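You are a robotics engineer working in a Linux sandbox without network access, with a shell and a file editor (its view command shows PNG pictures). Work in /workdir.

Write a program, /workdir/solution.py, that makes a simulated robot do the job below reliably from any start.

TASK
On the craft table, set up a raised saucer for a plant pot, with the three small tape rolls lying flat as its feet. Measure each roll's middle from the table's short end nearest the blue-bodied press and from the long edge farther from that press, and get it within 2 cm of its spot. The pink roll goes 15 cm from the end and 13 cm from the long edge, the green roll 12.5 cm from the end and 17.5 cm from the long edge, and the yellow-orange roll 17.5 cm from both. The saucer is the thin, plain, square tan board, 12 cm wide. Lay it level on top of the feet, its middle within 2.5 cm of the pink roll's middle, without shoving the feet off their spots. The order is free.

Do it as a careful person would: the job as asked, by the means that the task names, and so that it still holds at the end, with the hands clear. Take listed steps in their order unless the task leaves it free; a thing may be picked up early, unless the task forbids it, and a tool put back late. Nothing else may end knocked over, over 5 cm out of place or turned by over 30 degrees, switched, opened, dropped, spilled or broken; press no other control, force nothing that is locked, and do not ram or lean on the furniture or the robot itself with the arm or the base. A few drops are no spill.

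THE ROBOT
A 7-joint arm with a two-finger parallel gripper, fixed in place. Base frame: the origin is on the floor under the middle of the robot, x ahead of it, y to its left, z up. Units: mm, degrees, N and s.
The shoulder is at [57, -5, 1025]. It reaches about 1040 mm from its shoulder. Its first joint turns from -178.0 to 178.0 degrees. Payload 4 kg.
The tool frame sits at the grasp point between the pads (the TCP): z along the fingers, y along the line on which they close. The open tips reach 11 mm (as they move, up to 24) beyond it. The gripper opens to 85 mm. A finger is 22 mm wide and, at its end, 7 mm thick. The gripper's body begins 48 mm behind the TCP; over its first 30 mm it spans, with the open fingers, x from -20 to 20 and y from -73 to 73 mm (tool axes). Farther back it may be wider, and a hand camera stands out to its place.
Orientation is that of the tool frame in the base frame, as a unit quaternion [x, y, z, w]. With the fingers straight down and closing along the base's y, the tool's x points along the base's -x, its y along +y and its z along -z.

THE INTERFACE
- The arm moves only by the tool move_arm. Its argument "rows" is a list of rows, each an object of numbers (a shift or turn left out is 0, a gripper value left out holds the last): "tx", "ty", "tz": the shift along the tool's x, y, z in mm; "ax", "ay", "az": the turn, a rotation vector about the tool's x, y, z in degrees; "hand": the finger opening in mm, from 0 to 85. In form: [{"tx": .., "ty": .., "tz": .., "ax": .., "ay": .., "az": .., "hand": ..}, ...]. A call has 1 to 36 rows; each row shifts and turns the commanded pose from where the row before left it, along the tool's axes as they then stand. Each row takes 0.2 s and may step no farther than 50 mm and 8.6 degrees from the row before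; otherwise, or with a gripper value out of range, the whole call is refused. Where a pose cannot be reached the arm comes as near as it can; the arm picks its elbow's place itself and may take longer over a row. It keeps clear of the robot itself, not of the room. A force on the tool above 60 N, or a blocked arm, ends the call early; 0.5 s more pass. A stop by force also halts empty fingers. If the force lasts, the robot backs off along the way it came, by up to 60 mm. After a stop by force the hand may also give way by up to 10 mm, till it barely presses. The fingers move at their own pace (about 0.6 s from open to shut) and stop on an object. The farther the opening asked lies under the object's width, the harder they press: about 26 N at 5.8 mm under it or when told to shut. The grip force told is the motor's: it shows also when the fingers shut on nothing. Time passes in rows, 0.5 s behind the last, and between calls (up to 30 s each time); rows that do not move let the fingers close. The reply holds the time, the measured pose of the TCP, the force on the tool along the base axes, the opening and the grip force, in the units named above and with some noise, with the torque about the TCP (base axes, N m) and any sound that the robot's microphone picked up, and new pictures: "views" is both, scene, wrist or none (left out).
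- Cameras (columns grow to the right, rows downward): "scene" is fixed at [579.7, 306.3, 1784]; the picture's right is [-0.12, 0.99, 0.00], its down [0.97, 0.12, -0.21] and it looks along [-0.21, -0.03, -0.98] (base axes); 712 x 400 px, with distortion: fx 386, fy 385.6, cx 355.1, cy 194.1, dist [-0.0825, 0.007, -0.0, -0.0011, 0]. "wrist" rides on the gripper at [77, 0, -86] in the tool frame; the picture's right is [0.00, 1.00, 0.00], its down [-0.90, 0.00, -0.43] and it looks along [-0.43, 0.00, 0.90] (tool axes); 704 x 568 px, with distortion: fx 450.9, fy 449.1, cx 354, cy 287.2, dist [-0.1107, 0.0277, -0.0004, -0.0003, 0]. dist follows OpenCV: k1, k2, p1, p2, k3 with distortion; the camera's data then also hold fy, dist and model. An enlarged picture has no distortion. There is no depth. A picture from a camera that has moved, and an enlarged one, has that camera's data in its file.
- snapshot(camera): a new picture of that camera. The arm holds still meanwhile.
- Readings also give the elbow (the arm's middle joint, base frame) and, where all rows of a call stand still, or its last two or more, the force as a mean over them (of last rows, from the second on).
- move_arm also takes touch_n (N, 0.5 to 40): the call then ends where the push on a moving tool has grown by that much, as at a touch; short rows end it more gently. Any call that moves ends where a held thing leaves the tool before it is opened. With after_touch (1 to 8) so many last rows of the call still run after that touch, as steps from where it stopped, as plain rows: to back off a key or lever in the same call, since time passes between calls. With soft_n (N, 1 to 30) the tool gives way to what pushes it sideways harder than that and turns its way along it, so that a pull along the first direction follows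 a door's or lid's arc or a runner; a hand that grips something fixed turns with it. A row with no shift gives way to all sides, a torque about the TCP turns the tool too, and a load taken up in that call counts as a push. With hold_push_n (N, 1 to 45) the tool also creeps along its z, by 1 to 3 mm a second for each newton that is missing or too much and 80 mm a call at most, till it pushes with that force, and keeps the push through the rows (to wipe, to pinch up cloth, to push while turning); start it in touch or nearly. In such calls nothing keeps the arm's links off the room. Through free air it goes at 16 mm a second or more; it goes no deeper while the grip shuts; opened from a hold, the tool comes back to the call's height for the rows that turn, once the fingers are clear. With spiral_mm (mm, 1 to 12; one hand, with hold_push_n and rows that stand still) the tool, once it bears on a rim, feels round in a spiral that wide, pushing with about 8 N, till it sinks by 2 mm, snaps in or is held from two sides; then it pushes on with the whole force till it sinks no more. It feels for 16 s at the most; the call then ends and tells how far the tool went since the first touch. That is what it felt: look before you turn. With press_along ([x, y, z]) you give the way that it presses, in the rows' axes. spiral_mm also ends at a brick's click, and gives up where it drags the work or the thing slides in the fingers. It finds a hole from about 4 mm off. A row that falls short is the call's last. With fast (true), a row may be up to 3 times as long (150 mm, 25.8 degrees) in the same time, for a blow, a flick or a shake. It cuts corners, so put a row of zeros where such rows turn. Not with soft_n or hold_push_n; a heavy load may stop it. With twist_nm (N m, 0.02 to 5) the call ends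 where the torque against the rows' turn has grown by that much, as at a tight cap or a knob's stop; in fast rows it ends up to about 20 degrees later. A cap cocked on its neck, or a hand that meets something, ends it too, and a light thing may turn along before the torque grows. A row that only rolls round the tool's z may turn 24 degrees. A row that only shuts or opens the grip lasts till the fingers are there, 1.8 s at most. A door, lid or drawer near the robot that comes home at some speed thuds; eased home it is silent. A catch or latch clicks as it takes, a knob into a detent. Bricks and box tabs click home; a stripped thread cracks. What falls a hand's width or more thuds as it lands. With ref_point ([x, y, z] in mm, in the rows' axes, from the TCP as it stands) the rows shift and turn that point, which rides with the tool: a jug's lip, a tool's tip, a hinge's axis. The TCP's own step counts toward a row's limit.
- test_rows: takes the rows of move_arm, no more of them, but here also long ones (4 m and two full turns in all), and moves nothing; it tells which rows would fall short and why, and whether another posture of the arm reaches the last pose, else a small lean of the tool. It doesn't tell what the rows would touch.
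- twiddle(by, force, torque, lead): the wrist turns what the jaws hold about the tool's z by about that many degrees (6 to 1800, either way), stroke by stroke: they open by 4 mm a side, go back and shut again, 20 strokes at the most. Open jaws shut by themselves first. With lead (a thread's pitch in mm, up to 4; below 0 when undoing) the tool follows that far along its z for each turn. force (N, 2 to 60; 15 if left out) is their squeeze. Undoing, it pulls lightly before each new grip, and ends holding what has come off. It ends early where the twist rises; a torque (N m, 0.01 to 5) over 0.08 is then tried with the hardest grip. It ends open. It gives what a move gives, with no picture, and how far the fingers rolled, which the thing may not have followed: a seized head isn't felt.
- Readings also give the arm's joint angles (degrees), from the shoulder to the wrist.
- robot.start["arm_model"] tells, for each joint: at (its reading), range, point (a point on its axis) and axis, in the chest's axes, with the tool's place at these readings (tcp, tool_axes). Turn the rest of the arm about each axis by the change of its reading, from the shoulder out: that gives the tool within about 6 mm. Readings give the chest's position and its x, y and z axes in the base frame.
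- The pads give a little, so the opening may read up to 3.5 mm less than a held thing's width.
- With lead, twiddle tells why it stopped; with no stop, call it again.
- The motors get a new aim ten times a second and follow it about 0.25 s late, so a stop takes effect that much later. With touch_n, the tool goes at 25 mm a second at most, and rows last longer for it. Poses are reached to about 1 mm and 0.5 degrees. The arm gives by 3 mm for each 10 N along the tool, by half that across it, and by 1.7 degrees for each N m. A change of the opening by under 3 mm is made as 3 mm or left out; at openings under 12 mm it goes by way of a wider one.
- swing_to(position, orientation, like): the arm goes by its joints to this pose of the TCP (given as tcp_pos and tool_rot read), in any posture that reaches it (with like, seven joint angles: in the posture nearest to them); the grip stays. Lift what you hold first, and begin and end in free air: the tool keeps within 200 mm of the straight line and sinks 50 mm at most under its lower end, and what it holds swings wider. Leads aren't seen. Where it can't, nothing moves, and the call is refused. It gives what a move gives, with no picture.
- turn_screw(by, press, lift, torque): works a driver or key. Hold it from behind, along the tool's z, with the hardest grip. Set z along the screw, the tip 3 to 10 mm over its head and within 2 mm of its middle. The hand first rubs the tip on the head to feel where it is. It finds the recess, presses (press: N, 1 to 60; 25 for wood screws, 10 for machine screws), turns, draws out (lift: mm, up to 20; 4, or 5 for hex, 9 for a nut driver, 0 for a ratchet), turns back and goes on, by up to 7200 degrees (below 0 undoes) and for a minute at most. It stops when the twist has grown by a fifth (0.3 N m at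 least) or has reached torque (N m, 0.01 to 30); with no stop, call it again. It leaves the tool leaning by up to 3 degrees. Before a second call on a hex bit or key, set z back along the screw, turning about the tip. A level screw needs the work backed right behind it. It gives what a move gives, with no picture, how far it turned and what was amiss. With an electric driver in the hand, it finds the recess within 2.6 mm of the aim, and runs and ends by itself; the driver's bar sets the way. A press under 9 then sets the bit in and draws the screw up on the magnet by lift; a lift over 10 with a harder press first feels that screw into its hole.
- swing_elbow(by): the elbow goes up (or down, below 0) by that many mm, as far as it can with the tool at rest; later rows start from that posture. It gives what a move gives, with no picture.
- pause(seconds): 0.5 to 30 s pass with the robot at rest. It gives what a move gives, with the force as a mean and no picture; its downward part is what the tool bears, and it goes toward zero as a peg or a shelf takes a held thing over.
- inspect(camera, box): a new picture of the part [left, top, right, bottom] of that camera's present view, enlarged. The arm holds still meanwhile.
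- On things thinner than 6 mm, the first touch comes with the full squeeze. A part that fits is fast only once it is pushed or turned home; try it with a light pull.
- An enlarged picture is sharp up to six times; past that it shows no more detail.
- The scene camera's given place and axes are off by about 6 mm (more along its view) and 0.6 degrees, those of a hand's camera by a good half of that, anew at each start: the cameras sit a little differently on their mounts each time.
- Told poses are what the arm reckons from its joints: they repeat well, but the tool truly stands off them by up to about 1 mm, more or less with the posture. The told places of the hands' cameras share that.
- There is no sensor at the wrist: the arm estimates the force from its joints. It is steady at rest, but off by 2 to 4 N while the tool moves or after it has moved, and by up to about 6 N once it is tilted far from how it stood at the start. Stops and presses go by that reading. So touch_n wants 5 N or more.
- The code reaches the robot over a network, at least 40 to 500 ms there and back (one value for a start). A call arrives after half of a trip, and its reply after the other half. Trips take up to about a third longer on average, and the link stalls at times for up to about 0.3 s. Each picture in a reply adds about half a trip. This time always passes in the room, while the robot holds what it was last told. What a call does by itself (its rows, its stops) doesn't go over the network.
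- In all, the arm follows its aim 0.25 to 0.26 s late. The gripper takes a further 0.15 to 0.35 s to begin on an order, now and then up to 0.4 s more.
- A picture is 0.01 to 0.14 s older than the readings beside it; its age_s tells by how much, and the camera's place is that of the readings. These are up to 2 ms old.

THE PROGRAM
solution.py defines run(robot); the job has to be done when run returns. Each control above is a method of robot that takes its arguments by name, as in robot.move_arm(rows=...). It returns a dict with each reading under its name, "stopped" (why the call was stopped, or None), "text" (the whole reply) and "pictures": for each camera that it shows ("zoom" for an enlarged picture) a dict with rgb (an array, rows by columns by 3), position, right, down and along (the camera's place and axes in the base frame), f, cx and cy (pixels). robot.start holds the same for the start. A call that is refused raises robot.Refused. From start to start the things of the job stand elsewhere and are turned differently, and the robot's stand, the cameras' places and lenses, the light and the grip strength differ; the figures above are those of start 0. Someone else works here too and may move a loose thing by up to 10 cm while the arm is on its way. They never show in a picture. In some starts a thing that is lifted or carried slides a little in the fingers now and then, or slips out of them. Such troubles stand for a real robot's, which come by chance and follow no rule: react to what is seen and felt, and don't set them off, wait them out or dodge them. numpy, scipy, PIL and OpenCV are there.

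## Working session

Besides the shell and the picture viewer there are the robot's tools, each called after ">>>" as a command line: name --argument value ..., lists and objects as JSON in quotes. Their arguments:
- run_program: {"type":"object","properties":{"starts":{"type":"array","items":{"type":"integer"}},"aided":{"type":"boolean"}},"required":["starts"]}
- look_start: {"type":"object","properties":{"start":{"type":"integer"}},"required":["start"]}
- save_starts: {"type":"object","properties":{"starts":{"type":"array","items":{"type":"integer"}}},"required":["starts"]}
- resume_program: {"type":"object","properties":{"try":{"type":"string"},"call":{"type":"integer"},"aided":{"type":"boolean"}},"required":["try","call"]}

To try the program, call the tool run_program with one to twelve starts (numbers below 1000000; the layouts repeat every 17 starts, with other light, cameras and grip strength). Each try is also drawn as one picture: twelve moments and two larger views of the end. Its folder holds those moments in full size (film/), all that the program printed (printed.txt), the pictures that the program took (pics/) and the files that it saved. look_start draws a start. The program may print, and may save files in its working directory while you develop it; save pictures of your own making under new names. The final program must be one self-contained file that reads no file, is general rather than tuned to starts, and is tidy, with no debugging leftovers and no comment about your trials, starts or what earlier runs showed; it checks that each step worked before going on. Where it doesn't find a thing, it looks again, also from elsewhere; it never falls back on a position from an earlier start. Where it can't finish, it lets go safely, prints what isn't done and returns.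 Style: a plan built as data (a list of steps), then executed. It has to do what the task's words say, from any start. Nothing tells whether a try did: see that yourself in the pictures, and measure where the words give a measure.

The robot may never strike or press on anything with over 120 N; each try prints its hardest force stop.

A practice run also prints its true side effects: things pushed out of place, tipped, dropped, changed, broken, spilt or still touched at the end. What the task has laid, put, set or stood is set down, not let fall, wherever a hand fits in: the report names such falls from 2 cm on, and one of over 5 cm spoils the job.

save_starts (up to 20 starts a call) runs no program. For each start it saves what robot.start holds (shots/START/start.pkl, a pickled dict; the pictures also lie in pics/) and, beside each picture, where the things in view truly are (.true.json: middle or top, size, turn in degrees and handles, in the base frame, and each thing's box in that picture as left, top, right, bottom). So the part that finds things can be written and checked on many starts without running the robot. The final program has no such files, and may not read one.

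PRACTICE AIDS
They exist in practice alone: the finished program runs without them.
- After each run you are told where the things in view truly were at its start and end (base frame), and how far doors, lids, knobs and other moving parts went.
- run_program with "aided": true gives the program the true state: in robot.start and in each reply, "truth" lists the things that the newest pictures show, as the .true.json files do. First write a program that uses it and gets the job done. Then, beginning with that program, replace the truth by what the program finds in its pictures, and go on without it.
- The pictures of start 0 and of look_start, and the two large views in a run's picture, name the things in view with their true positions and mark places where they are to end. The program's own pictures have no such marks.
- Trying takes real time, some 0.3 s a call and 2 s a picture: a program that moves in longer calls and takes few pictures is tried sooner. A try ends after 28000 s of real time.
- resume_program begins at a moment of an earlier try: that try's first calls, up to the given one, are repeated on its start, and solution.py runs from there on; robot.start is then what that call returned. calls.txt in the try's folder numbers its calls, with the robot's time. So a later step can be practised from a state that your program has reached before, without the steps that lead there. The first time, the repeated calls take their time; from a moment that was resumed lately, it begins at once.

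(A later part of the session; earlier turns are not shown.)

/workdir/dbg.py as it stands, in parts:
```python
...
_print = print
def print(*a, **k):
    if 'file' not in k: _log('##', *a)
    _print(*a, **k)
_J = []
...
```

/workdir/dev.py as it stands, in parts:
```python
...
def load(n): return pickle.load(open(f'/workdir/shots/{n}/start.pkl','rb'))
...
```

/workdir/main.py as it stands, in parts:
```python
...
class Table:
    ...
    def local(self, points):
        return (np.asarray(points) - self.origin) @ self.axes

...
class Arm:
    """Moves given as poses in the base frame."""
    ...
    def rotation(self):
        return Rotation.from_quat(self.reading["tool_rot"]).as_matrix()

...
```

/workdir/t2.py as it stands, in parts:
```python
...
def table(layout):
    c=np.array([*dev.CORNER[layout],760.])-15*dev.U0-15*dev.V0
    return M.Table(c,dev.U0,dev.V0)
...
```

```bash
cd /workdir && for s in 205 200 211 201; do echo == $s; sed -n '/slide the board over/,$p' runs/015_start$s/log.txt | cut -c1-190; done
```

```text
== 205
## slide the board over the edge
  mv t 126.0 [723.5  39.2 198. ] w 84.7 F [-0.5 -0.5 -0.6] [31, 30, 37, 90, -23, 54, 20] n=1 err=0.7  
  look [758.4  84.9] 300.0 {'board': [758.6, 84.6]} (np.float64(1.2), np.float64(2.6), array([ 0.1, -0.1]))
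  mv t 128.1 [757.8 107.6  91.7] w 60.0 F [ 0.8 -0.4  0.7] [20, 52, 25, 63, -21, 68, 49] n=5 err=1.1  
  mv t 129.3 [757.9 106.4  42.6] w 60.0 F [ 1.3  0.1 -0.5] [19, 56, 23, 66, -22, 62, 50] n=3 err=0.6  
  mv t 132.2 [757.6 106.5  22.3] w 60.0 F [ 0.4 -1.2  0.4] [19, 57, 22, 67, -22, 60, 50] n=13 err=10.2 ['touch_n'] stopped in row 12: the force on the tool changed by as much as was ask
  mv t 134.4 [758.5  52.3  21.9] w 60.9 F [2.3 1.8 8.2] [17, 52, 22, 78, -22, 53, 54] n=7 err=3.5 ['hold_push_n'] 
  mv t 135.4 [758.2  49.7  30.8] w 60.0 F [-0.9 -0.1 -0.5] [17, 52, 22, 78, -21, 54, 53] n=2 err=6.6  
  mv t 136.8 [758.2  49.4 109.7] w 60.0 F [-0.1  0.1  0.6] [17, 45, 23, 74, -18, 64, 51] n=4 err=0.4  
  mv t 138.4 [730.6  -2.5 202.2] w 84.7 F [ 0.4 -0.4  0.1] [27, 29, 36, 90, -21, 60, 18] n=5 err=1.3  
  look [758.5  27. ] 300.0 {'board': [757.7, 29.6]} (np.float64(1.0), np.float64(0.6), array([0.1, 0.3]))
## lay the board on the feet
  mv t 142.5 [175.  105.  195.5] w 84.7 F [ 2.2  0.4 -1.1] [77, 27, 13, 91, -8, 50, 7] n=15 err=2.1  
  look [150. 160.] 300.0 {'green': [124.0, 176.0], 'yellow': [174.0, 175.0], 'pink': [150.0, 131.0]} 
  mv t 147.2 [730.7  -0.2 200.7] w 84.7 F [ 1.7 -0.2 -1.3] [27, 29, 37, 90, -22, 60, 19] n=15 err=1.5  
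  look [757.7  29.6] 300.0 {'board': [757.6, 29.4]} (np.float64(1.2), np.float64(0.6), array([0.4, 0.3]))
  swing t 154.0 [758.3 -77.7 121.9] w 84.7 F [0.7 0.6 2.6] [-46, 54, -4, 121, -89, 72, -96]  
  mv t 156.3 [758.8 -77.5 121.9] w 29.9 F [0.7 1.1 2.2] [-46, 54, -4, 121, -89, 72, -96] n=2 err=0.6  
  mv t 158.3 [758.3 -78.3   1.4] w 29.9 F [-0.3  1.3  0.8] [-50, 84, -7, 105, -86, 82, -81] n=5 err=0.9  
  mv t 159.9 [758.3 -33.    2.1] w 29.9 F [1.2 1.5 2.1] [-46, 84, -10, 105, -91, 80, -81] n=5 err=0.1  
  mv t 161.7 [758.3 -33.1   2. ] w 2.9 F [1.4 1.5 2.3] [-46, 84, -10, 105, -91, 80, -81] n=2 err=0.2  
  mv t 162.6 [758.6 -32.4   9.8] w 2.9 F [1.3 0.8 3.4] [-46, 83, -10, 105, -90, 80, -82] n=1 err=0.7  
  mv t 163.8 [758.4  -9.   57.7] w 2.9 F [ 0.6  1.6 -0.4] [-40, 64, -10, 116, -99, 66, -89] n=3 err=0.7  
  mv t 165.8 [700.3  89.2  58.2] w 2.9 F [ 1.7  3.2 -0.3] [-24, 69, -9, 84, -69, 74, -119] n=7 err=0.7  
  mv t 171.6 [195.7 102.1  57.7] w 2.9 F [1.4 1.1 1.7] [14, 72, -30, 128, -125, 56, -60] n=26 err=1.7  
  mv t 172.8 [195.7 100.2  49.2] w 2.9 F [0.5 1.2 2. ] [14, 74, -30, 127, -124, 57, -59] n=3 err=0.7  
  mv t 174.1 [194.2 101.6  56.5] w 20.0 F [1.3 1.6 1.9] [14, 72, -30, 128, -125, 56, -60] n=1 err=0.5  
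  mv t 177.2 [202.4  95.7  31.7] w 20.0 F [-0.3  1.2  2.5] [23, 57, -29, 127, -138, 36, -68] n=12 err=0.7  
  mv t 178.2 [202.3  95.6  31.8] w 20.0 F [-0.3  1.2  2.5] [23, 57, -29, 127, -138, 36, -68] n=2 err=0.1  
  mv t 179.9 [229.7  74.4  32.2] w 20.0 F [0.9 2.1 1.3] [18, 56, -28, 131, -134, 37, -67] n=6 err=0.5  
  mv t 181.8 [229.1  74.3 160.5] w 20.0 F [2.7 0.8 0. ] [2, 40, -52, 129, -121, 16, -92] n=6 err=0.8  
  swing t 188.7 [177.3  86.7 200.6] w 20.0 F [ 1.1 -1.4  2.2] [67, 26, -4, 90, 2, 54, -1]  
  mv t 190.3 [176.6  86.  200.5] w 85.3 F [ 1.7 -1.4  1.1] [67, 26, -3, 90, 2, 53, -1] n=1 err=0.6  
  look [157.6 130.4] 300.0 {'board': [140.2, 143.8]} (np.float64(17.2), np.float64(-37.8), array([ 0.3, -0.3]))
## The saucer lies level on its three feet.
== 200
## slide the board over the edge
  mv t 186.2 [770.3  38.  197.8] w 85.3 F [ 1.7  1.2 -1.9] [26, 28, 29, 91, -19, 52, 17] n=1 err=0.2  
  look [806.2  84.3] 300.0 {'board': [806.3, 84.4]} (np.float64(1.0), np.float64(-0.5), array([-0. , -0.1]))
  mv t 188.7 [807.7 106.2  92.1] w 60.5 F [ 0.9  0.8 -0.4] [17, 52, 19, 63, -16, 67, 46] n=5 err=1.2  
  mv t 190.1 [806.4 106.8  41.8] w 60.5 F [ 2.3 -0.3 -1.5] [17, 55, 18, 66, -16, 61, 46] n=3 err=0.6  
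  mv t 193.2 [805.9 107.3  22.1] w 60.5 F [ 0.3 -0.3 -0.3] [17, 56, 17, 67, -16, 59, 46] n=13 err=10.1 ['touch_n'] stopped in row 12: the force on the tool changed by as much as was ask
  mv t 195.9 [806.8  51.7  21.6] w 60.8 F [3.9 2.6 8. ] [14, 51, 16, 79, -16, 51, 52] n=7 err=3.1 ['hold_push_n'] 
  mv t 197.2 [805.3  47.9  29.3] w 60.5 F [ 0.7  1.2 -1.8] [14, 50, 16, 79, -16, 53, 51] n=2 err=8.4  
  mv t 198.8 [805.3  48.5 111.3] w 60.5 F [ 1.   0.4 -2.3] [14, 44, 17, 75, -13, 63, 49] n=4 err=1.5  
  mv t 200.8 [777.6  -4.1 200.7] w 85.3 F [ 1.1  0.7 -1.8] [23, 27, 30, 91, -17, 58, 16] n=6 err=1.6  
  look [805.2  27. ] 300.0 {'board': [805.1, 26.6]} (np.float64(1.7), np.float64(-0.4), array([ 0.7, -0.7]))
## lay the board on the feet
  mv t 205.6 [181.6  97.2 190.9] w 85.3 F [ 1.2  1.5 -1.8] [77, 27, 5, 92, -3, 45, 2] n=16 err=3.5  
  look [150. 160.] 300.0 {'green': [124.0, 176.0], 'yellow': [175.0, 176.0], 'pink': [149.0, 131.0]} 
  mv t 210.9 [778.1  -1.8 201.2] w 85.3 F [ 0.7  0.  -2.3] [24, 28, 30, 90, -17, 58, 15] n=16 err=2.3  
  look [805.1  26.6] 300.0 {'board': [805.2, 26.6]} (np.float64(1.7), np.float64(-0.4), array([ 0.8, -0.7]))
  swing t 218.0 [803.4 -80.5 121.9] w 85.3 F [ 0.   4.8 -3.2] [-47, 54, -5, 123, -90, 71, -94]  
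  mv t 220.5 [804.7 -80.3 121.9] w 30.8 F [ 0.5  3.9 -4.4] [-47, 54, -5, 123, -90, 71, -94] n=2 err=1.4  
  mv t 222.9 [803.5 -81.5   1.9] w 30.8 F [ 0.6  2.8 -5.4] [-52, 84, -7, 107, -86, 82, -79] n=5 err=1.3  
  mv t 224.7 [805.  -35.    2.2] w 30.8 F [ 0.7  3.9 -4.9] [-47, 85, -11, 106, -91, 79, -79] n=5 err=0.8  
  mv t 226.3 [805.1 -34.7   2.2] w 2.7 F [ 0.8  3.8 -4.9] [-47, 85, -11, 106, -91, 79, -79] n=2 err=0.3  
  mv t 227.3 [805.  -36.1   9.1] w 4.3 F [ 0.7  4.3 -6.6] [-47, 84, -11, 108, -92, 79, -78] n=1 err=0.6  
  mv t 228.9 [803.9 -11.   58.9] w 2.7 F [ 1.3  3.2 -5.2] [-41, 64, -10, 118, -100, 66, -87] n=4 err=1.2  
  mv t 231.1 [749.   88.8  56.4] w 2.7 F [ 0.6  0.6 -5.3] [-25, 69, -9, 85, -69, 74, -118] n=7 err=1.8  
  mv t 237.5 [195.8 101.4  58.9] w 2.7 F [ 1.2  1.9 -2.1] [21, 73, -33, 128, -135, 59, -54] n=28 err=1.3  
  mv t 238.9 [195.8 100.8  49.5] w 2.7 F [ 1.7  1.9 -3.3] [22, 75, -32, 128, -134, 60, -54] n=3 err=1.0  
  mv t 240.4 [193.9 101.5  56.6] w 20.0 F [ 1.8  1.6 -3. ] [22, 73, -33, 128, -134, 59, -55] n=1 err=0.4  
  mv t 243.6 [202.1  95.6  31.8] w 20.0 F [-0.5  2.7 -2.3] [30, 57, -31, 127, -151, 38, -62] n=12 err=0.4  
  mv t 244.8 [201.9  95.7  32.1] w 20.0 F [-0.5  2.7 -2.2] [30, 57, -31, 127, -151, 38, -62] n=2 err=0.4  
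  mv t 246.8 [229.3  74.8  32.1] w 20.0 F [ 1.2  1.5 -2.2] [26, 57, -30, 131, -148, 40, -61] n=6 err=0.7  
  mv t 248.8 [229.3  74.4 160.9] w 20.0 F [ 1.1  2.3 -3.9] [13, 39, -49, 130, -143, 19, -77] n=6 err=1.0  
  swing t 257.1 [184.3  79.6 198.4] w 20.0 F [ 1.4  0.8 -1.6] [72, 26, -4, 91, 2, 50, -2]  
  mv t 258.9 [185.5  78.6 197.3] w 85.3 F [-0.2  1.1 -2.2] [71, 26, -4, 91, 2, 49, -2] n=1 err=1.0  
  look [157.5 130.5] 300.0 {'board': [143.3, 140.8]} (np.float64(17.3), np.float64(-37.1), array([ 0.3, -0.2]))
## The saucer lies level on its three feet.
== 211
## slide the board over the edge
  mv t 123.4 [767.   27.4 192.6] w 85.3 F [1.2 1.1 1.3] [28, 30, 29, 90, -21, 48, 18] n=1 err=1.2  
  look [807.7  85.3] 300.0 {'board': [807.3, 85.5]} (np.float64(0.9), np.float64(-6.5), array([-0.1, -0.2]))
  mv t 125.3 [810.7 106.5  92.1] w 60.5 F [-1.9 -0.7  1.7] [18, 58, 20, 49, -17, 75, 34] n=4 err=1.2  
  mv t 126.5 [808.9 108.   42.3] w 60.5 F [ 0.  -0.4  0.7] [18, 61, 19, 52, -18, 69, 35] n=3 err=1.1  
  mv t 129.5 [810.4 107.7  22.2] w 60.5 F [-1.5  0.2  0.7] [18, 62, 18, 53, -18, 67, 35] n=13 err=10.1 ['touch_n'] stopped in row 12: the force on the tool changed by as much as was ask
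  mv t 131.6 [808.8  52.2  21.6] w 60.8 F [1.  3.  6.3] [16, 56, 16, 68, -16, 58, 45] n=7 err=3.2 ['hold_push_n'] 
  mv t 132.6 [808.   49.3  31.8] w 60.5 F [ 2.3 -0.3 -0.4] [16, 55, 16, 69, -16, 58, 45] n=2 err=5.7  
  mv t 134.0 [808.1  48.6 109.5] w 60.5 F [-0.3  0.1  0.6] [15, 49, 16, 64, -14, 68, 44] n=4 err=0.8  
  mv t 135.6 [772.6 -14.6 198.5] w 85.3 F [1.2 0.7 2.7] [25, 28, 28, 90, -18, 54, 15] n=5 err=0.4  
  look [806.1  27.1] 300.0 {'board': [808.6, 29.3]} (np.float64(1.2), np.float64(-0.2), array([ 0.6, -0.3]))
## lay the board on the feet
  mv t 140.1 [187.2  83.2 186.3] w 85.3 F [ 0.4 -0.7  1.3] [75, 28, 6, 92, -6, 39, 5] n=15 err=2.0  
  look [150. 160.] 300.0 {'green': [125.0, 176.0], 'yellow': [175.0, 176.0], 'pink': [150.0, 130.0]} 
  mv t 144.7 [773.  -14.7 198.9] w 85.3 F [ 2.1 -1.   0.9] [25, 28, 28, 90, -18, 53, 15] n=15 err=1.9  
  look [808.6  29.3] 300.0 {'board': [808.4, 29.3]} (np.float64(1.1), np.float64(-0.3), array([ 0.3, -0.1]))
  swing t 151.3 [807.1 -77.7 121.8] w 85.3 F [3.4 1.  0.8] [-35, 54, 1, 121, -99, 75, -96]  
  mv t 153.9 [807.8 -78.  122.3] w 30.2 F [ 1.  -0.2  2. ] [-35, 54, 1, 121, -99, 75, -95] n=2 err=0.9  
  mv t 156.0 [806.7 -78.2   2.3] w 30.2 F [ 1.6 -0.8  3.4] [-40, 84, -3, 106, -96, 88, -80] n=6 err=1.1  
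  mv t 157.6 [808.5 -33.2   1.2] w 30.2 F [ 0.6 -0.4  2.4] [-36, 84, -7, 104, -101, 85, -81] n=5 err=0.9  
  mv t 159.1 [808.2 -33.    1.4] w 2.9 F [ 0.6 -0.2  2.8] [-36, 84, -7, 104, -101, 85, -81] n=2 err=0.4  
  mv t 159.9 [808.1 -33.3   8.8] w 2.9 F [ 1.1 -0.2 -0.4] [-36, 83, -7, 105, -101, 85, -81] n=1 err=0.7  
  mv t 161.3 [808.   -8.8  58.1] w 2.9 F [ 2.2 -0.5  2. ] [-30, 64, -5, 115, -108, 70, -90] n=4 err=0.3  
  mv t 163.4 [751.   89.1  57.9] w 2.9 F [ 0.5 -2.   0.9] [-17, 70, -4, 80, -76, 76, -122] n=8 err=0.7  
  mv t 169.6 [195.6  98.9  56.8] w 2.9 F [-0.2 -0.7  2.2] [26, 69, -27, 120, -130, 58, -68] n=28 err=2.0  
  mv t 170.8 [196.2 101.   48.7] w 2.9 F [-0.5 -1.5  2. ] [26, 71, -27, 119, -130, 58, -68] n=3 err=0.9  
  mv t 172.1 [193.7 101.1  56.5] w 20.2 F [ 0.8 -1.4 -0.1] [26, 69, -27, 119, -130, 57, -69] n=1 err=0.7  
  mv t 175.0 [202.   95.5  32.5] w 20.2 F [0.2 2.7 0.9] [33, 56, -26, 118, -140, 33, -77] n=12 err=0.6  
  mv t 176.0 [202.   95.7  32.8] w 20.2 F [0.2 2.7 0.9] [33, 56, -26, 118, -140, 33, -77] n=2 err=0.3  
  mv t 177.8 [229.   74.5  32.8] w 20.2 F [ 0.3 -0.1  2.2] [30, 55, -25, 122, -137, 36, -76] n=6 err=0.7  
  mv t 179.7 [229.9  74.8 160.2] w 20.2 F [-1.   2.4  0.1] [16, 40, -44, 121, -124, 16, -96] n=6 err=1.0  
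  swing t 186.7 [190.   64.7 192.3] w 20.2 F [0.9 0.5 0. ] [70, 28, -1, 91, 1, 44, 0]  
  mv t 188.0 [190.1  64.8 192.8] w 85.3 F [0.4 1.6 0.9] [70, 27, -1, 91, 1, 44, 0] n=1 err=0.4  
  look [157.4 130.4] 300.0 {'board': [143.3, 141.0]} (np.float64(16.9), np.float64(-37.9), array([ 0.3, -0.3]))
## The saucer lies level on its three feet.
== 201
## slide the board over the edge
  mv t 152.8 [768.8  25.3 191.8] w 85.3 F [-0.3 -2.5 -1.3] [14, 28, 8, 90, -6, 45, 5] n=1 err=1.1  
  look [810.8  85.2] 300.0 {'board': [810.8, 85.3]} (np.float64(0.8), np.float64(1.5), array([0.1, 0.1]))
  mv t 155.4 [811.3 107.8  92.7] w 60.5 F [ 1.2 -0.1 -1.5] [11, 58, 0, 48, 1, 74, 34] n=5 err=1.4  
  mv t 156.9 [811.  107.9  42.4] w 60.5 F [ 1.3 -1.9 -0.9] [10, 61, -1, 51, 1, 68, 34] n=3 err=1.0  
  mv t 160.2 [809.3 107.6  21.9] w 60.5 F [ 0.  -1.4  0.8] [11, 62, -1, 52, 1, 66, 34] n=13 err=9.9 ['touch_n'] stopped in row 12: the force on the tool changed by as much as was ask
  mv t 163.4 [806.4  51.2  22.7] w 56.5 F [-1.2  0.2  9.1] [8, 55, -1, 68, 1, 56, 35] n=7 err=2.4 ['hold_push_n'] 
  mv t 165.1 [806.3  48.8  29.5] w 60.1 F [-0.3 -1.4 -1.4] [8, 55, -1, 68, 1, 57, 35] n=2 err=8.5  
  mv t 166.7 [806.1  48.7 110.6] w 60.1 F [-0.5 -2.5 -1.4] [7, 49, -1, 64, 1, 67, 35] n=4 err=0.7  
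  mv t 168.7 [773.  -15.8 198.1] w 85.3 F [ 0.1 -1.7 -1.7] [11, 27, 7, 90, -5, 52, 5] n=5 err=0.9  
  look [806.5  27. ] 300.0 {'board': [809.3, 30.3]} (np.float64(1.4), np.float64(-0.1), array([0.4, 0. ]))
## lay the board on the feet
  mv t 174.0 [188.7  85.2 186.4] w 85.3 F [ 0.2 -1.1 -1.6] [61, 30, -14, 91, 11, 40, -8] n=15 err=2.4  
  look [150. 160.] 300.0 {'green': [125.0, 177.0], 'yellow': [175.0, 176.0], 'pink': [151.0, 130.0]} 
  mv t 179.3 [773.6 -13.6 198.8] w 85.3 F [ 1.5 -1.  -2. ] [11, 27, 7, 90, -5, 51, 5] n=15 err=1.6  
  look [809.3  30.3] 300.0 {'board': [809.2, 30.7]} (np.float64(1.5), np.float64(-0.2), array([ 1. , -0.5]))
  swing t 186.7 [809.2 -76.2 122.3] w 85.3 F [-0.2  0.1 -1.9] [-35, 54, 0, 120, -98, 74, -96]  
  mv t 188.7 [809.2 -76.1 122.2] w 30.2 F [-0.2  0.2 -1.8] [-35, 54, 0, 120, -98, 74, -96] n=2 err=0.1  
  mv t 191.4 [807.8 -77.4   1.8] w 30.2 F [-0.4 -1.9 -2.4] [-40, 84, -4, 105, -96, 87, -81] n=6 err=1.3  
  mv t 193.2 [808.8 -30.3   1.2] w 30.2 F [-1.8 -2.3 -3.1] [-36, 84, -7, 104, -101, 84, -82] n=5 err=1.6  
  mv t 194.9 [809.  -30.8   1.9] w 2.9 F [-1.9 -2.5 -1.3] [-36, 84, -7, 104, -101, 84, -82] n=2 err=0.9  
  mv t 195.9 [808.8 -32.4   9. ] w 2.9 F [-1. -2. -3.] [-36, 83, -7, 104, -101, 84, -82] n=1 err=0.9  
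  mv t 197.3 [810.   -8.1  59.1] w 2.9 F [-0.3 -0.9 -2.1] [-30, 64, -6, 114, -108, 70, -90] n=3 err=1.7  
  mv t 199.8 [751.5  89.2  56.8] w 2.9 F [-1.9 -2.  -1.7] [-17, 71, -4, 79, -75, 77, -122] n=8 err=1.6  
  mv t 206.2 [195.6  99.8  58.5] w 2.9 F [-1.9 -0.3 -1.9] [26, 69, -27, 120, -129, 58, -70] n=28 err=0.8  
  mv t 207.6 [196.1 100.1  48.4] w 2.9 F [-2.2 -0.9 -2.2] [27, 70, -26, 119, -129, 58, -69] n=3 err=0.7  
  mv t 209.1 [193.9 101.9  57.1] w 20.2 F [-2.7  0.2 -4.1] [27, 69, -27, 120, -130, 58, -69] n=1 err=0.3  
  mv t 212.3 [201.8  96.3  32. ] w 20.2 F [-1.4 -0.6 -2.4] [34, 56, -25, 118, -138, 34, -78] n=12 err=0.7  
  mv t 213.6 [201.6  96.   32. ] w 20.2 F [-1.5 -0.6 -2.3] [34, 56, -24, 118, -139, 34, -78] n=2 err=0.3  
  mv t 215.7 [229.   74.7  32. ] w 20.2 F [-0.6  0.3 -1.2] [30, 55, -24, 123, -136, 37, -76] n=6 err=0.3  
  mv t 217.8 [229.3  75.4 160.3] w 20.2 F [-0.5  0.6 -1.4] [18, 40, -42, 121, -123, 18, -98] n=6 err=0.8  
  swing t 225.0 [190.1  65.2 193.3] w 20.2 F [-0.7  0.5 -1.7] [70, 27, -2, 92, 1, 43, -1]  
  mv t 226.6 [190.8  66.1 191.8] w 85.3 F [-0.4 -0.2 -2.3] [70, 27, -2, 92, 1, 43, 0] n=1 err=1.1  
  look [157.1 131.3] 300.0 {'board': [150.2, 137.3]} (np.float64(17.2), np.float64(-38.2), array([ 0.2, -0.1]))
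## The saucer lies level on its three feet.
```

```bash
cd /workdir && ls runs/015_start205 runs/015_start205/film; ls runs/015_start205/pics | grep png | tr '\n' ' '
```

```text
runs/015_start205:
calls.txt
film
film.png
log.txt
pics
printed.txt
solution.py

runs/015_start205/film:
00_0s.png
01_20s.png
02_43s.png
03_56s.png
04_68s.png
05_79s.png
06_99s.png
07_112s.png
08_128s.png
09_143s.png
10_172s.png
11_190s.png
000_scene.png 000_wrist.png 001_wrist.png 005_wrist.png 007_wrist.png 011_wrist.png 013_wrist.png 016_wrist.png 018_wrist.png 020_wrist.png 023_wrist.png 030_wrist.png 033_wrist.png 036_wrist.png 049_wrist.png 051_wrist.png 055_wrist.png 066_wrist.png 068_wrist.png 072_wrist.png 084_wrist.png 086_wrist.png 091_wrist.png 097_wrist.png 099_wrist.png 104_wrist.png 110_wrist.png 112_wrist.png 115_wrist.png 119_wrist.png 138_wrist.png 
```

```bash
cd /workdir && cat > probe.py <<'E'

# ---- development probe: true board place at the stages of laying
def _truth(tag):
    j = _J[0]; r = j.arm.robot.snapshot(camera='scene')
    r2 = j.arm.robot.snapshot(camera='wrist')
    for t in r.get('truth', []) + r2.get('truth', []):
        if 'board' in t['name']:
            p = j.table.local(np.array(t['middle'], float)); tool = (np.array(t['middle']) - j.arm.position) @ j.arm.rotation
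            _print('TRUTH', tag, p, 'in tool', tool, 'w', j.arm.opening); return
    _print('TRUTH', tag, 'unseen')
_f2 = Arm.follow
_on = []
def _follow2(self, poses, hand=None, **o):
    r = _f2(self, poses, hand, **o)
    if abs(self.rotation[2, 1]) > 0.5 and _J[0].table.local(self.position)[2] < 100:
        _truth(f'n={len(poses)} hand={hand}')
    return r
Arm.follow = _follow2
E
cat main.py dbg.py probe.py > solution.py
```

```text
(no output)
```

>>> run_program --starts '[205,211,200,207]' --aided true

```text
start 205: the program crashed; ended at 162 s after 101 calls; force stops 0; side effects: none; picture: runs/016_start205/film.png
truly, at the start (base frame, mm): roll of washi tape middle [636.0, 328.0, 767.0], turned 41.0 degrees; craft table top [976.0, 234.0, 760.0], turned -45.0 degrees; roll of washi tape middle [389.0, 280.0, 767.0], turned 42.0 degrees; roll of washi tape middle [491.0, 476.0, 767.0], turned 135.0 degrees; spine board middle [672.0, 183.0, 761.0], turned -104.0 degrees; pulp coaster middle [686.0, 403.0, 761.0], turned -45.0 degrees; pocket journal middle [608.0, 552.0, 767.0], turned -43.0 degrees; pocket journal middle [509.0, 637.0, 767.0], turned -48.0 degrees; pulp coaster middle [778.0, 481.0, 761.0], turned -49.0 degrees; pocket journal middle [424.0, 736.0, 767.0], turned -41.0 degrees
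truly, at the end (base frame, mm): roll of washi tape middle [255.0, 538.0, 767.0], turned 41.0 degrees; craft table top [976.0, 234.0, 760.0], turned -45.0 degrees; roll of washi tape middle [270.0, 588.0, 767.0], turned 40.0 degrees; roll of washi tape middle [304.0, 554.0, 767.0], turned -162.0 degrees; spine board middle [615.0, 36.0, 761.0], turned -135.0 degrees; invitation box middle [834.0, 297.0, 766.0], turned -46.0 degrees
truly, parts that move: foil press die slides from 0 (shut) to 34 (open) mm: -0 at the start, -0 to -0 on the way, -0 at the end; craft spray bottle trigger turns from 0 (shut) to 20 (open) degrees: -0 at the start, -0 to -0 on the way, -0 at the end; wax melter tap lever turns from 0 (shut) to 22 (open) degrees: -0 at the start, -0 to -0 on the way, -0 at the end
measure the table
find the board
set the green foot
set the yellow foot
set the pink foot
slide the board near the edge
slide the board over the edge
lay the board on the feet
Traceback (most recent call last):
  File "solution.py", line 1041, in run
    _run(robot)
    ~~~~^^^^^^^
  File "solution.py", line 994, in run
    step.act()
    ~~~~~~~~^^
  File "solution.py", line 927, in lay_board
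    arm.move(front, level, speed=120)
    ~~~~~~~~^^^^^^^^^^^^^^^^^^^^^^^^^
  File "solution.py", line 459, in move
    stopped = self.follow(self.line(position, rotation, speed, turn_speed), hand)
  File "solution.py", line 1059, in _follow2
    _truth(f'n={len(poses)} hand={hand}')
    ~~~~~~^^^^^^^^^^^^^^^^^^^^^^^^^^^^^^^
  File "solution.py", line 1051, in _truth
    p = j.table.local(np.array(t['middle'], float)); tool = (np.array(t['middle']) - j.arm.position) @ j.arm.rotation
                               ~^^^^^^^^^^
KeyError: 'middle'

start 211: the program crashed; ended at 155 s after 101 calls; force stops 0; side effects: none; picture: runs/016_start211/film.png
truly, at the start (base frame, mm): roll of washi tape middle [445.0, 508.0, 767.0], turned -43.0 degrees; craft table top [976.0, 304.0, 760.0], turned -45.0 degrees; roll of washi tape middle [601.0, 331.0, 767.0], turned -50.0 degrees; roll of washi tape middle [479.0, 347.0, 767.0], turned -130.0 degrees; spine board middle [707.0, 163.0, 761.0], turned 100.0 degrees
truly, at the end (base frame, mm): roll of washi tape middle [255.0, 609.0, 767.0], turned -43.0 degrees; craft table top [976.0, 304.0, 760.0], turned -45.0 degrees; roll of washi tape middle [270.0, 658.0, 767.0], turned -51.0 degrees; roll of washi tape middle [306.0, 624.0, 767.0], turned -74.0 degrees; spine board middle [650.0, 72.0, 761.0], turned 135.0 degrees; invitation box middle [944.0, 237.0, 766.0], turned -48.0 degrees
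measure the table
find the board
set the green foot
set the yellow foot
set the pink foot
slide the board near the edge
slide the board over the edge
lay the board on the feet
Traceback (most recent call last):
  File "solution.py", line 1041, in run
    _run(robot)
    ~~~~^^^^^^^
  File "solution.py", line 994, in run
    step.act()
    ~~~~~~~~^^
  File "solution.py", line 927, in lay_board
    arm.move(front, level, speed=120)
    ~~~~~~~~^^^^^^^^^^^^^^^^^^^^^^^^^
  File "solution.py", line 459, in move
    stopped = self.follow(self.line(position, rotation, speed, turn_speed), hand)
  File "solution.py", line 1059, in _follow2
    _truth(f'n={len(poses)} hand={hand}')
    ~~~~~~^^^^^^^^^^^^^^^^^^^^^^^^^^^^^^^
  File "solution.py", line 1051, in _truth
    p = j.table.local(np.array(t['middle'], float)); tool = (np.array(t['middle']) - j.arm.position) @ j.arm.rotation
                               ~^^^^^^^^^^
KeyError: 'middle'

start 200: the program crashed; ended at 189 s after 101 calls; force stops 0; side effects: none; picture: runs/016_start200/film.png
truly, at the start (base frame, mm): roll of washi tape middle [658.0, 205.0, 767.0], turned -43.0 degrees; craft table top [940.0, 269.0, 760.0], turned -45.0 degrees; roll of washi tape middle [459.0, 389.0, 767.0], turned -45.0 degrees; roll of washi tape middle [408.0, 463.0, 767.0], turned 50.0 degrees; spine board middle [749.0, 112.0, 761.0], turned 36.0 degrees; invitation box middle [799.0, 333.0, 766.0], turned -46.0 degrees
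truly, at the end (base frame, mm): roll of washi tape middle [219.0, 574.0, 767.0], turned -43.0 degrees; craft table top [940.0, 269.0, 760.0], turned -45.0 degrees; roll of washi tape middle [235.0, 623.0, 767.0], turned -45.0 degrees; roll of washi tape middle [270.0, 588.0, 767.0], turned 107.0 degrees; spine board middle [613.0, 40.0, 761.0], turned 45.0 degrees; invitation box middle [909.0, 202.0, 766.0], turned -48.0 degrees
truly, parts that move: wax melter tap lever turns from 0 (shut) to 22 (open) degrees: -0 at the start, -0 to -0 on the way, -0 at the end
measure the table
find the board
set the green foot
set the yellow foot
set the pink foot
slide the board near the edge
slide the board over the edge
lay the board on the feet
Traceback (most recent call last):
  File "solution.py", line 1041, in run
    _run(robot)
    ~~~~^^^^^^^
  File "solution.py", line 994, in run
    step.act()
    ~~~~~~~~^^
  File "solution.py", line 927, in lay_board
    arm.move(front, level, speed=120)
    ~~~~~~~~^^^^^^^^^^^^^^^^^^^^^^^^^
  File "solution.py", line 459, in move
    stopped = self.follow(self.line(position, rotation, speed, turn_speed), hand)
  File "solution.py", line 1059, in _follow2
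    _truth(f'n={len(poses)} hand={hand}')
    ~~~~~~^^^^^^^^^^^^^^^^^^^^^^^^^^^^^^^
  File "solution.py", line 1051, in _truth
    p = j.table.local(np.array(t['middle'], float)); tool = (np.array(t['middle']) - j.arm.position) @ j.arm.rotation
                               ~^^^^^^^^^^
KeyError: 'middle'

start 207: the program crashed; ended at 163 s after 100 calls; force stops 0; side effects: none; picture: runs/016_start207/film.png
truly, at the start (base frame, mm): roll of washi tape middle [530.0, 248.0, 767.0], turned -45.0 degrees; craft table top [976.0, 234.0, 760.0], turned -45.0 degrees; roll of washi tape middle [645.0, 227.0, 767.0], turned 36.0 degrees; roll of washi tape middle [444.0, 406.0, 767.0], turned 49.0 degrees; spine board middle [689.0, 34.0, 761.0], turned 167.0 degrees; pocket journal middle [509.0, 637.0, 767.0], turned -48.0 degrees
truly, at the end (base frame, mm): roll of washi tape middle [255.0, 537.0, 767.0], turned -45.0 degrees; craft table top [976.0, 234.0, 760.0], turned -45.0 degrees; roll of washi tape middle [270.0, 588.0, 767.0], turned 35.0 degrees; roll of washi tape middle [304.0, 552.0, 767.0], turned 106.0 degrees; spine board middle [613.0, 39.0, 761.0], turned 135.0 degrees; invitation box middle [834.0, 297.0, 766.0], turned -46.0 degrees
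measure the table
find the board
set the green foot
set the yellow foot
set the pink foot
slide the board near the edge
slide the board over the edge
lay the board on the feet
Traceback (most recent call last):
  File "solution.py", line 1041, in run
    _run(robot)
    ~~~~^^^^^^^
  File "solution.py", line 994, in run
    step.act()
    ~~~~~~~~^^
  File "solution.py", line 927, in lay_board
    arm.move(front, level, speed=120)
    ~~~~~~~~^^^^^^^^^^^^^^^^^^^^^^^^^
  File "solution.py", line 459, in move
    stopped = self.follow(self.line(position, rotation, speed, turn_speed), hand)
  File "solution.py", line 1059, in _follow2
    _truth(f'n={len(poses)} hand={hand}')
    ~~~~~~^^^^^^^^^^^^^^^^^^^^^^^^^^^^^^^
  File "solution.py", line 1051, in _truth
    p = j.table.local(np.array(t['middle'], float)); tool = (np.array(t['middle']) - j.arm.position) @ j.arm.rotation
                               ~^^^^^^^^^^
KeyError: 'middle'
```

```bash
cd /workdir && python3 - <<'E'
import json,glob
f=sorted(glob.glob('shots/*/pics/*scene.true.json'))[0]
d=json.load(open(f)); d=d if isinstance(d,list) else list(d.values())[0]
for t in d:
    if 'board' in t['name']: print(t)
E
```

```text
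Traceback (most recent call last):
  File "<stdin>", line 4, in <module>
TypeError: 'float' object is not iterable
```

```bash
cd /workdir && f=$(ls shots/*/pics/*scene.true.json | head -1); python3 -c "
import json,sys
d=json.load(open('$f')); print(list(d)); 
for k,v in d.items():
    if isinstance(v,list): print(k,[t for t in v if isinstance(t,dict) and 'board' in str(t)][:2])
"
```

```text
['time_s', 'things']
things [{'name': 'spine board', 'centre': [675.0, 95.0, 761.0], 'size': [120.0, 120.0, 3.0], 'yaw': 174.0, 'tilt': 0, 'foot_top_z': [760.0, 763.0], 'box': [240, 273, 297, 331]}]
```

```bash
cd /workdir && sed -i "s/t\['middle'\]/t['centre']/g; s/'w', j.arm.opening); return/'w', j.arm.opening, 'tilt', t.get('tilt')); return/" probe.py && cat main.py dbg.py probe.py > solution.py && tail -12 solution.py
```

```text
        if 'board' in t['name']:
            p = j.table.local(np.array(t['centre'], float)); tool = (np.array(t['centre']) - j.arm.position) @ j.arm.rotation
            _print('TRUTH', tag, p, 'in tool', tool, 'w', j.arm.opening, 'tilt', t.get('tilt')); return
    _print('TRUTH', tag, 'unseen')
_f2 = Arm.follow
_on = []
def _follow2(self, poses, hand=None, **o):
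    r = _f2(self, poses, hand, **o)
    if abs(self.rotation[2, 1]) > 0.5 and _J[0].table.local(self.position)[2] < 100:
        _truth(f'n={len(poses)} hand={hand}')
    return r
Arm.follow = _follow2
```

>>> run_program --starts '[205,211,200,207]' --aided true

```text
start 205: the program ran to its end; ended at 420 s after 297 calls; force stops 0; side effects: none; picture: runs/017_start205/film.png
truly, at the start (base frame, mm): roll of washi tape middle [636.0, 328.0, 767.0], turned 41.0 degrees; craft table top [976.0, 234.0, 760.0], turned -45.0 degrees; roll of washi tape middle [389.0, 280.0, 767.0], turned 42.0 degrees; roll of washi tape middle [491.0, 476.0, 767.0], turned 135.0 degrees; spine board middle [672.0, 183.0, 761.0], turned -104.0 degrees; pulp coaster middle [686.0, 403.0, 761.0], turned -45.0 degrees; pocket journal middle [608.0, 552.0, 767.0], turned -43.0 degrees; pocket journal middle [509.0, 637.0, 767.0], turned -48.0 degrees; pulp coaster middle [778.0, 481.0, 761.0], turned -49.0 degrees; pocket journal middle [424.0, 736.0, 767.0], turned -41.0 degrees
truly, at the end (base frame, mm): craft table top [976.0, 234.0, 760.0], turned -45.0 degrees; roll of washi tape middle [270.0, 589.0, 767.0], turned 42.0 degrees; roll of washi tape middle [305.0, 553.0, 767.0], turned 176.0 degrees; spine board middle [260.0, 543.0, 776.0], turned -83.0 degrees; pocket journal middle [509.0, 637.0, 767.0], turned -48.0 degrees; pocket journal middle [424.0, 736.0, 767.0], turned -41.0 degrees; pocket journal middle [608.0, 552.0, 767.0], turned -43.0 degrees
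truly, parts that move: foil press die slides from 0 (shut) to 34 (open) mm: -0 at the start, -0 to -0 on the way, -0 at the end; craft spray bottle trigger turns from 0 (shut) to 20 (open) degrees: -0 at the start, -0 to -0 on the way, -0 at the end; wax melter tap lever turns from 0 (shut) to 22 (open) degrees: -0 at the start, -0 to -0 on the way, -0 at the end
he tool; the commanded pose is now the measured one
set the green foot
set the yellow foot
set the pink foot
slide the board near the edge
slide the board over the edge
lay the board on the feet
TRUTH n=6 hand=None [761.1  28.9   1.4] in tool [ -0.1  -0.3 107.6] w 29.6 tilt 0
TRUTH n=5 hand=None [761.1  28.9   1.4] in tool [-1.4 -0.8 62.5] w 29.6 tilt 0
TRUTH n=2 hand=0 [761.1  28.9   2.4] in tool [-1.4  0.5 62.9] w 2.9 tilt 0
TRUTH n=1 hand=None [761.8  29.6  10.4] in tool [-1.2  0.9 62.1] w 2.9 tilt 0
TRUTH n=4 hand=None [762.6  51.5  42.4] in tool [-1.9  0.4 62.4] w 2.9 tilt 15
TRUTH n=7 hand=None [670.  138.5  41.4] in tool [-1.8 -0.2 62.2] w 2.9 tilt 15
TRUTH n=26 hand=None [153.8 165.8  35.4] in tool [-25.7  -4.5  75.4] w 3.2 tilt 19
TRUTH n=3 hand=None [155.9 165.1  25.4] in tool [-26.5  -4.3  75.9] w 3.2 tilt 19
TRUTH n=1 hand=20.0 [153.8 165.8  23.4] in tool [-26.1 -14.7  76.6] w 20.0 tilt 21
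TRUTH n=12 hand=None [159.5 163.   14.4] in tool [-26.1  29.6  70.6] w 20.0 tilt 9
TRUTH n=2 hand=20 [159.5 163.   14.4] in tool [-26.2  29.9  70.5] w 20.0 tilt 9
TRUTH n=6 hand=None [159.5 163.   14.4] in tool [-26.   50.   99.5] w 20.0 tilt 9
clear the spots
clear the spots
set the green foot
set the yellow foot
set the pink foot
slide the board near the edge
slide the board over the edge
lay the board on the feet
TRUTH n=6 hand=None [759.7  28.9   1.4] in tool [ -1.8   0.2 106.1] w 30.4 tilt 0
TRUTH n=5 hand=None [759.7  28.9   1.4] in tool [-0.7 -1.4 61.9] w 30.4 tilt 0
TRUTH n=2 hand=0 [759.   28.2   2.4] in tool [ 0.1 -0.2 61.2] w 2.9 tilt 0
TRUTH n=1 hand=None [759.   28.2   9.4] in tool [-0.9 -0.5 61.4] w 2.9 tilt 0
TRUTH n=4 hand=None [759.   50.8  41.4] in tool [-0.6 -0.5 61.9] w 2.9 tilt 15
TRUTH n=7 hand=None [667.2 138.5  41.4] in tool [ 0.1 -0.5 63.4] w 2.9 tilt 15
TRUTH n=26 hand=None [148.1 137.5  41.4] in tool [-0.8 -0.3 62.5] w 2.9 tilt 15
TRUTH n=3 hand=None [147.4 138.2  32.4] in tool [-0.3  0.3 63.6] w 2.9 tilt 15
TRUTH n=1 hand=20.0 [147.4 138.2  32.4] in tool [-0.3 -8.2 63.9] w 20.0 tilt 15
TRUTH n=12 hand=None [150.3 136.8  17.4] in tool [-0.3 26.4 61.8] w 20.0 tilt 0
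TRUTH n=2 hand=20 [150.3 136.8  17.4] in tool [-0.3 26.4 61.8] w 20.0 tilt 0
TRUTH n=6 hand=None [150.3 136.8  16.4] in tool [-0.7 45.6 90.4] w 20.0 tilt 0
The saucer lies level on its three feet.
corner [ 57.  552.4 759.6] feet {'green': [124.0, 176.0], 'yellow': [174.0, 175.0], 'pink': [149.0, 130.0]} board (array([149.5, 137. ]), np.float64(17.2), array([-0.2, -0.2]))

start 211: the program ran to its end; ended at 241 s after 186 calls; force stops 0; side effects: none; picture: runs/017_start211/film.png
truly, at the start (base frame, mm): roll of washi tape middle [445.0, 508.0, 767.0], turned -43.0 degrees; craft table top [976.0, 304.0, 760.0], turned -45.0 degrees; roll of washi tape middle [601.0, 331.0, 767.0], turned -50.0 degrees; roll of washi tape middle [479.0, 347.0, 767.0], turned -130.0 degrees; spine board middle [707.0, 163.0, 761.0], turned 100.0 degrees
truly, at the end (base frame, mm): craft table top [976.0, 304.0, 760.0], turned -45.0 degrees; roll of washi tape middle [270.0, 659.0, 767.0], turned -60.0 degrees; roll of washi tape middle [305.0, 623.0, 767.0], turned -7.0 degrees; spine board middle [259.0, 614.0, 776.0], turned -173.0 degrees; pocket journal middle [509.0, 707.0, 767.0], turned -48.0 degrees; pocket journal middle [424.0, 806.0, 767.0], turned -41.0 degrees; pocket journal middle [608.0, 622.0, 767.0], turned -43.0 degrees
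measure the table
find the board
set the green foot
  setback: stopped in row 12: the held thing left the tool; the commanded pose is now the measured one
set the green foot
  setback: the green roll is no longer under the hand
set the green foot
set the yellow foot
  setback: stopped in row 6: the held thing left the tool; the commanded pose is now the measured one
set the yellow foot
  setback: stopped in row 9: the held thing left the tool; the commanded pose is now the measured one
set the yellow foot
set the pink foot
slide the board near the edge
slide the board over the edge
lay the board on the feet
TRUTH n=5 hand=None [807.1  31.6   1.1] in tool [ -0.5  -0.5 107.5] w 29.5 tilt 0
TRUTH n=5 hand=None [807.1  31.6   1.1] in tool [ 0.8 -0.9 61.9] w 29.5 tilt 0
TRUTH n=2 hand=0 [807.1  31.6   2.1] in tool [ 0.9  0.1 62.2] w 2.9 tilt 0
TRUTH n=1 hand=None [807.1  31.6  10.1] in tool [ 0.9  0.5 62.1] w 2.9 tilt 0
TRUTH n=4 hand=None [807.7  53.5  43.1] in tool [ 0.2  0.5 62.1] w 2.9 tilt 15
TRUTH n=8 hand=None [715.6 138.2  41.1] in tool [ 0.3  0.2 63. ] w 2.9 tilt 15
TRUTH n=28 hand=None [148.5 134.3  39.1] in tool [ 0.6  0.1 61.4] w 2.9 tilt 15
TRUTH n=2 hand=None [148.5 137.1  33.1] in tool [ 1.  -0.1 61.5] w 2.9 tilt 15
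TRUTH n=1 hand=20.0 [147.8 136.4  32.1] in tool [-0.2 -8.8 62.3] w 20.2 tilt 15
TRUTH n=12 hand=None [148.5 135.7  16.1] in tool [ 1.3 26.  63.1] w 20.2 tilt 0
TRUTH n=2 hand=20 [148.5 135.7  16.1] in tool [ 1.3 26.  63. ] w 20.2 tilt 0
TRUTH n=6 hand=None [148.5 135.7  16.1] in tool [ 1.7 46.7 91.6] w 20.2 tilt 0
The saucer lies level on its three feet.
corner [ 58.1 623.5 759.9] feet {'green': [124.0, 178.0], 'yellow': [175.0, 177.0], 'pink': [149.0, 132.0]} board (array([148.3, 137.9]), np.float64(17.7), array([ 0.3, -0. ]))

start 200: the program crashed; ended at 256 s after 149 calls; force stops 0; side effects: none; picture: runs/017_start200/film.png
truly, at the start (base frame, mm): roll of washi tape middle [658.0, 205.0, 767.0], turned -43.0 degrees; craft table top [940.0, 269.0, 760.0], turned -45.0 degrees; roll of washi tape middle [459.0, 389.0, 767.0], turned -45.0 degrees; roll of washi tape middle [408.0, 463.0, 767.0], turned 50.0 degrees; spine board middle [749.0, 112.0, 761.0], turned 36.0 degrees; invitation box middle [799.0, 333.0, 766.0], turned -46.0 degrees
truly, at the end (base frame, mm): craft table top [940.0, 269.0, 760.0], turned -45.0 degrees; roll of washi tape middle [235.0, 624.0, 767.0], turned -58.0 degrees; roll of washi tape middle [270.0, 588.0, 767.0], turned 107.0 degrees; spine board middle [225.0, 579.0, 776.0], turned 96.0 degrees; pocket journal middle [473.0, 672.0, 767.0], turned -48.0 degrees; pocket journal middle [389.0, 771.0, 767.0], turned -41.0 degrees; pocket journal middle [573.0, 587.0, 767.0], turned -43.0 degrees
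truly, parts that move: wax melter tap lever turns from 0 (shut) to 22 (open) degrees: -0 at the start, -0 to -0 on the way, -0 at the end
tool [-1.4  0.1 61.1] w 2.7 tilt 15
TRUTH n=3 hand=None [149.7 137.7  32.8] in tool [-0.6 -0.9 61.1] w 2.7 tilt 15
TRUTH n=1 hand=20.0 [149.  138.4  31.8] in tool [-1.3 -9.2 61.9] w 20.0 tilt 15
TRUTH n=12 hand=None [150.4 136.9  15.8] in tool [-1.2 25.9 62.6] w 20.0 tilt 0
TRUTH n=2 hand=20 [150.4 136.9  15.8] in tool [-1.  25.6 62.7] w 20.0 tilt 0
TRUTH n=6 hand=None [150.4 136.9  15.8] in tool [-0.9 46.4 91.2] w 20.0 tilt 0
solution.py:371: RuntimeWarning: invalid value encountered in divide
  turn = np.angle(np.sum((runs[:, 0] + 1j * runs[:, 1]) ** 4 / np.sum(runs ** 2, axis=1) ** 2)) / 4
Traceback (most recent call last):
  File "solution.py", line 1041, in run
    _run(robot)
    ~~~~^^^^^^^
  File "solution.py", line 994, in run
    step.act()
    ~~~~~~~~^^
  File "solution.py", line 948, in lay_board
    self.find_the_board()
    ~~~~~~~~~~~~~~~~~~~^^
  File "solution.py", line 613, in find_the_board
    self.locate("board")
    ~~~~~~~~~~~^^^^^^^^^
  File "solution.py", line 601, in locate
    view, seen = self.look_at(place, reach)
                 ~~~~~~~~~~~~^^^^^^^^^^^^^^
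  File "solution.py", line 1032, in _look
    v, seen = _l(self, place, reach)
              ~~^^^^^^^^^^^^^^^^^^^^
  File "solution.py", line 582, in look_at
    board = find_board(view, self.table, place, 0.7 * reach)
  File "solution.py", line 372, in find_board
    board = fit_square(table.local(view.eye), rim, [*points.mean(0), turn])
  File "solution.py", line 349, in fit_square
    x = least_squares(lambda x: np.append(misses(x), 10 * x[4:]), x, loss="cauchy",
        ~~~~~~~~~~~~~^^^^^^^^^^^^^^^^^^^^^^^^^^^^^^^^^^^^^^^^^^^^^^^^^^^^^^^^^^^^^^
ValueError: Initial guess is outside of provided bounds

start 207: the program ran to its end; ended at 225 s after 163 calls; force stops 0; side effects: none; picture: runs/017_start207/film.png
truly, at the start (base frame, mm): roll of washi tape middle [530.0, 248.0, 767.0], turned -45.0 degrees; craft table top [976.0, 234.0, 760.0], turned -45.0 degrees; roll of washi tape middle [645.0, 227.0, 767.0], turned 36.0 degrees; roll of washi tape middle [444.0, 406.0, 767.0], turned 49.0 degrees; spine board middle [689.0, 34.0, 761.0], turned 167.0 degrees; pocket journal middle [509.0, 637.0, 767.0], turned -48.0 degrees
truly, at the end (base frame, mm): craft table top [976.0, 234.0, 760.0], turned -45.0 degrees; roll of washi tape middle [303.0, 552.0, 767.0], turned 120.0 degrees; spine board middle [256.0, 550.0, 776.0], turned -173.0 degrees; pocket journal middle [509.0, 637.0, 767.0], turned -48.0 degrees; pocket journal middle [424.0, 736.0, 767.0], turned -41.0 degrees; pocket journal middle [608.0, 552.0, 767.0], turned -43.0 degrees
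measure the table
find the board
set the green foot
  setback: stopped in row 11: the held thing left the tool; the commanded pose is now the measured one
set the green foot
set the yellow foot
set the pink foot
  setback: stopped in row 9: the held thing left the tool; the commanded pose is now the measured one
set the pink foot
slide the board near the edge
slide the board over the edge
lay the board on the feet
TRUTH n=5 hand=None [755.5  30.2   0.3] in tool [ -0.1  -2.  107.1] w 29.9 tilt 0
TRUTH n=5 hand=None [755.5  30.2   0.3] in tool [ 0.9 -1.5 62.5] w 29.9 tilt 0
TRUTH n=2 hand=0 [755.5  30.2   1.3] in tool [ 1.  -0.3 62.7] w 2.9 tilt 0
TRUTH n=1 hand=None [755.5  30.2   9.3] in tool [ 1.2 -0.5 62.3] w 2.9 tilt 0
TRUTH n=4 hand=None [754.9  53.5  42.3] in tool [ 0.9  0.6 62.8] w 2.9 tilt 15
TRUTH n=7 hand=None [664.8 137.3  41.3] in tool [ 0.8 -0.1 63.2] w 2.9 tilt 15
TRUTH n=26 hand=None [142.9 141.   41.3] in tool [ 0.8  0.8 67.8] w 2.9 tilt 15
TRUTH n=3 hand=None [142.9 141.   31.3] in tool [ 0.  -0.2 68.6] w 2.9 tilt 15
TRUTH n=1 hand=20.0 [142.2 141.7  30.3] in tool [ 0.3 -8.9 69.9] w 20.0 tilt 16
TRUTH n=12 hand=None [142.2 140.3  15.3] in tool [ 1.8 30.4 69.4] w 20.0 tilt 0
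TRUTH n=2 hand=20 [142.2 140.3  15.3] in tool [ 2.1 30.5 69.5] w 20.0 tilt 0
TRUTH n=6 hand=None [142.2 140.3  15.3] in tool [ 1.6 51.4 97.9] w 20.0 tilt 0
The saucer lies level on its three feet.
corner [ 56.3 550.6 760.7] feet {'green': [126.0, 177.0], 'yellow': [174.0, 175.0], 'pink': [151.0, 131.0]} board (array([142.4, 139.4]), np.float64(18.5), array([-0.2,  0.3]))
```

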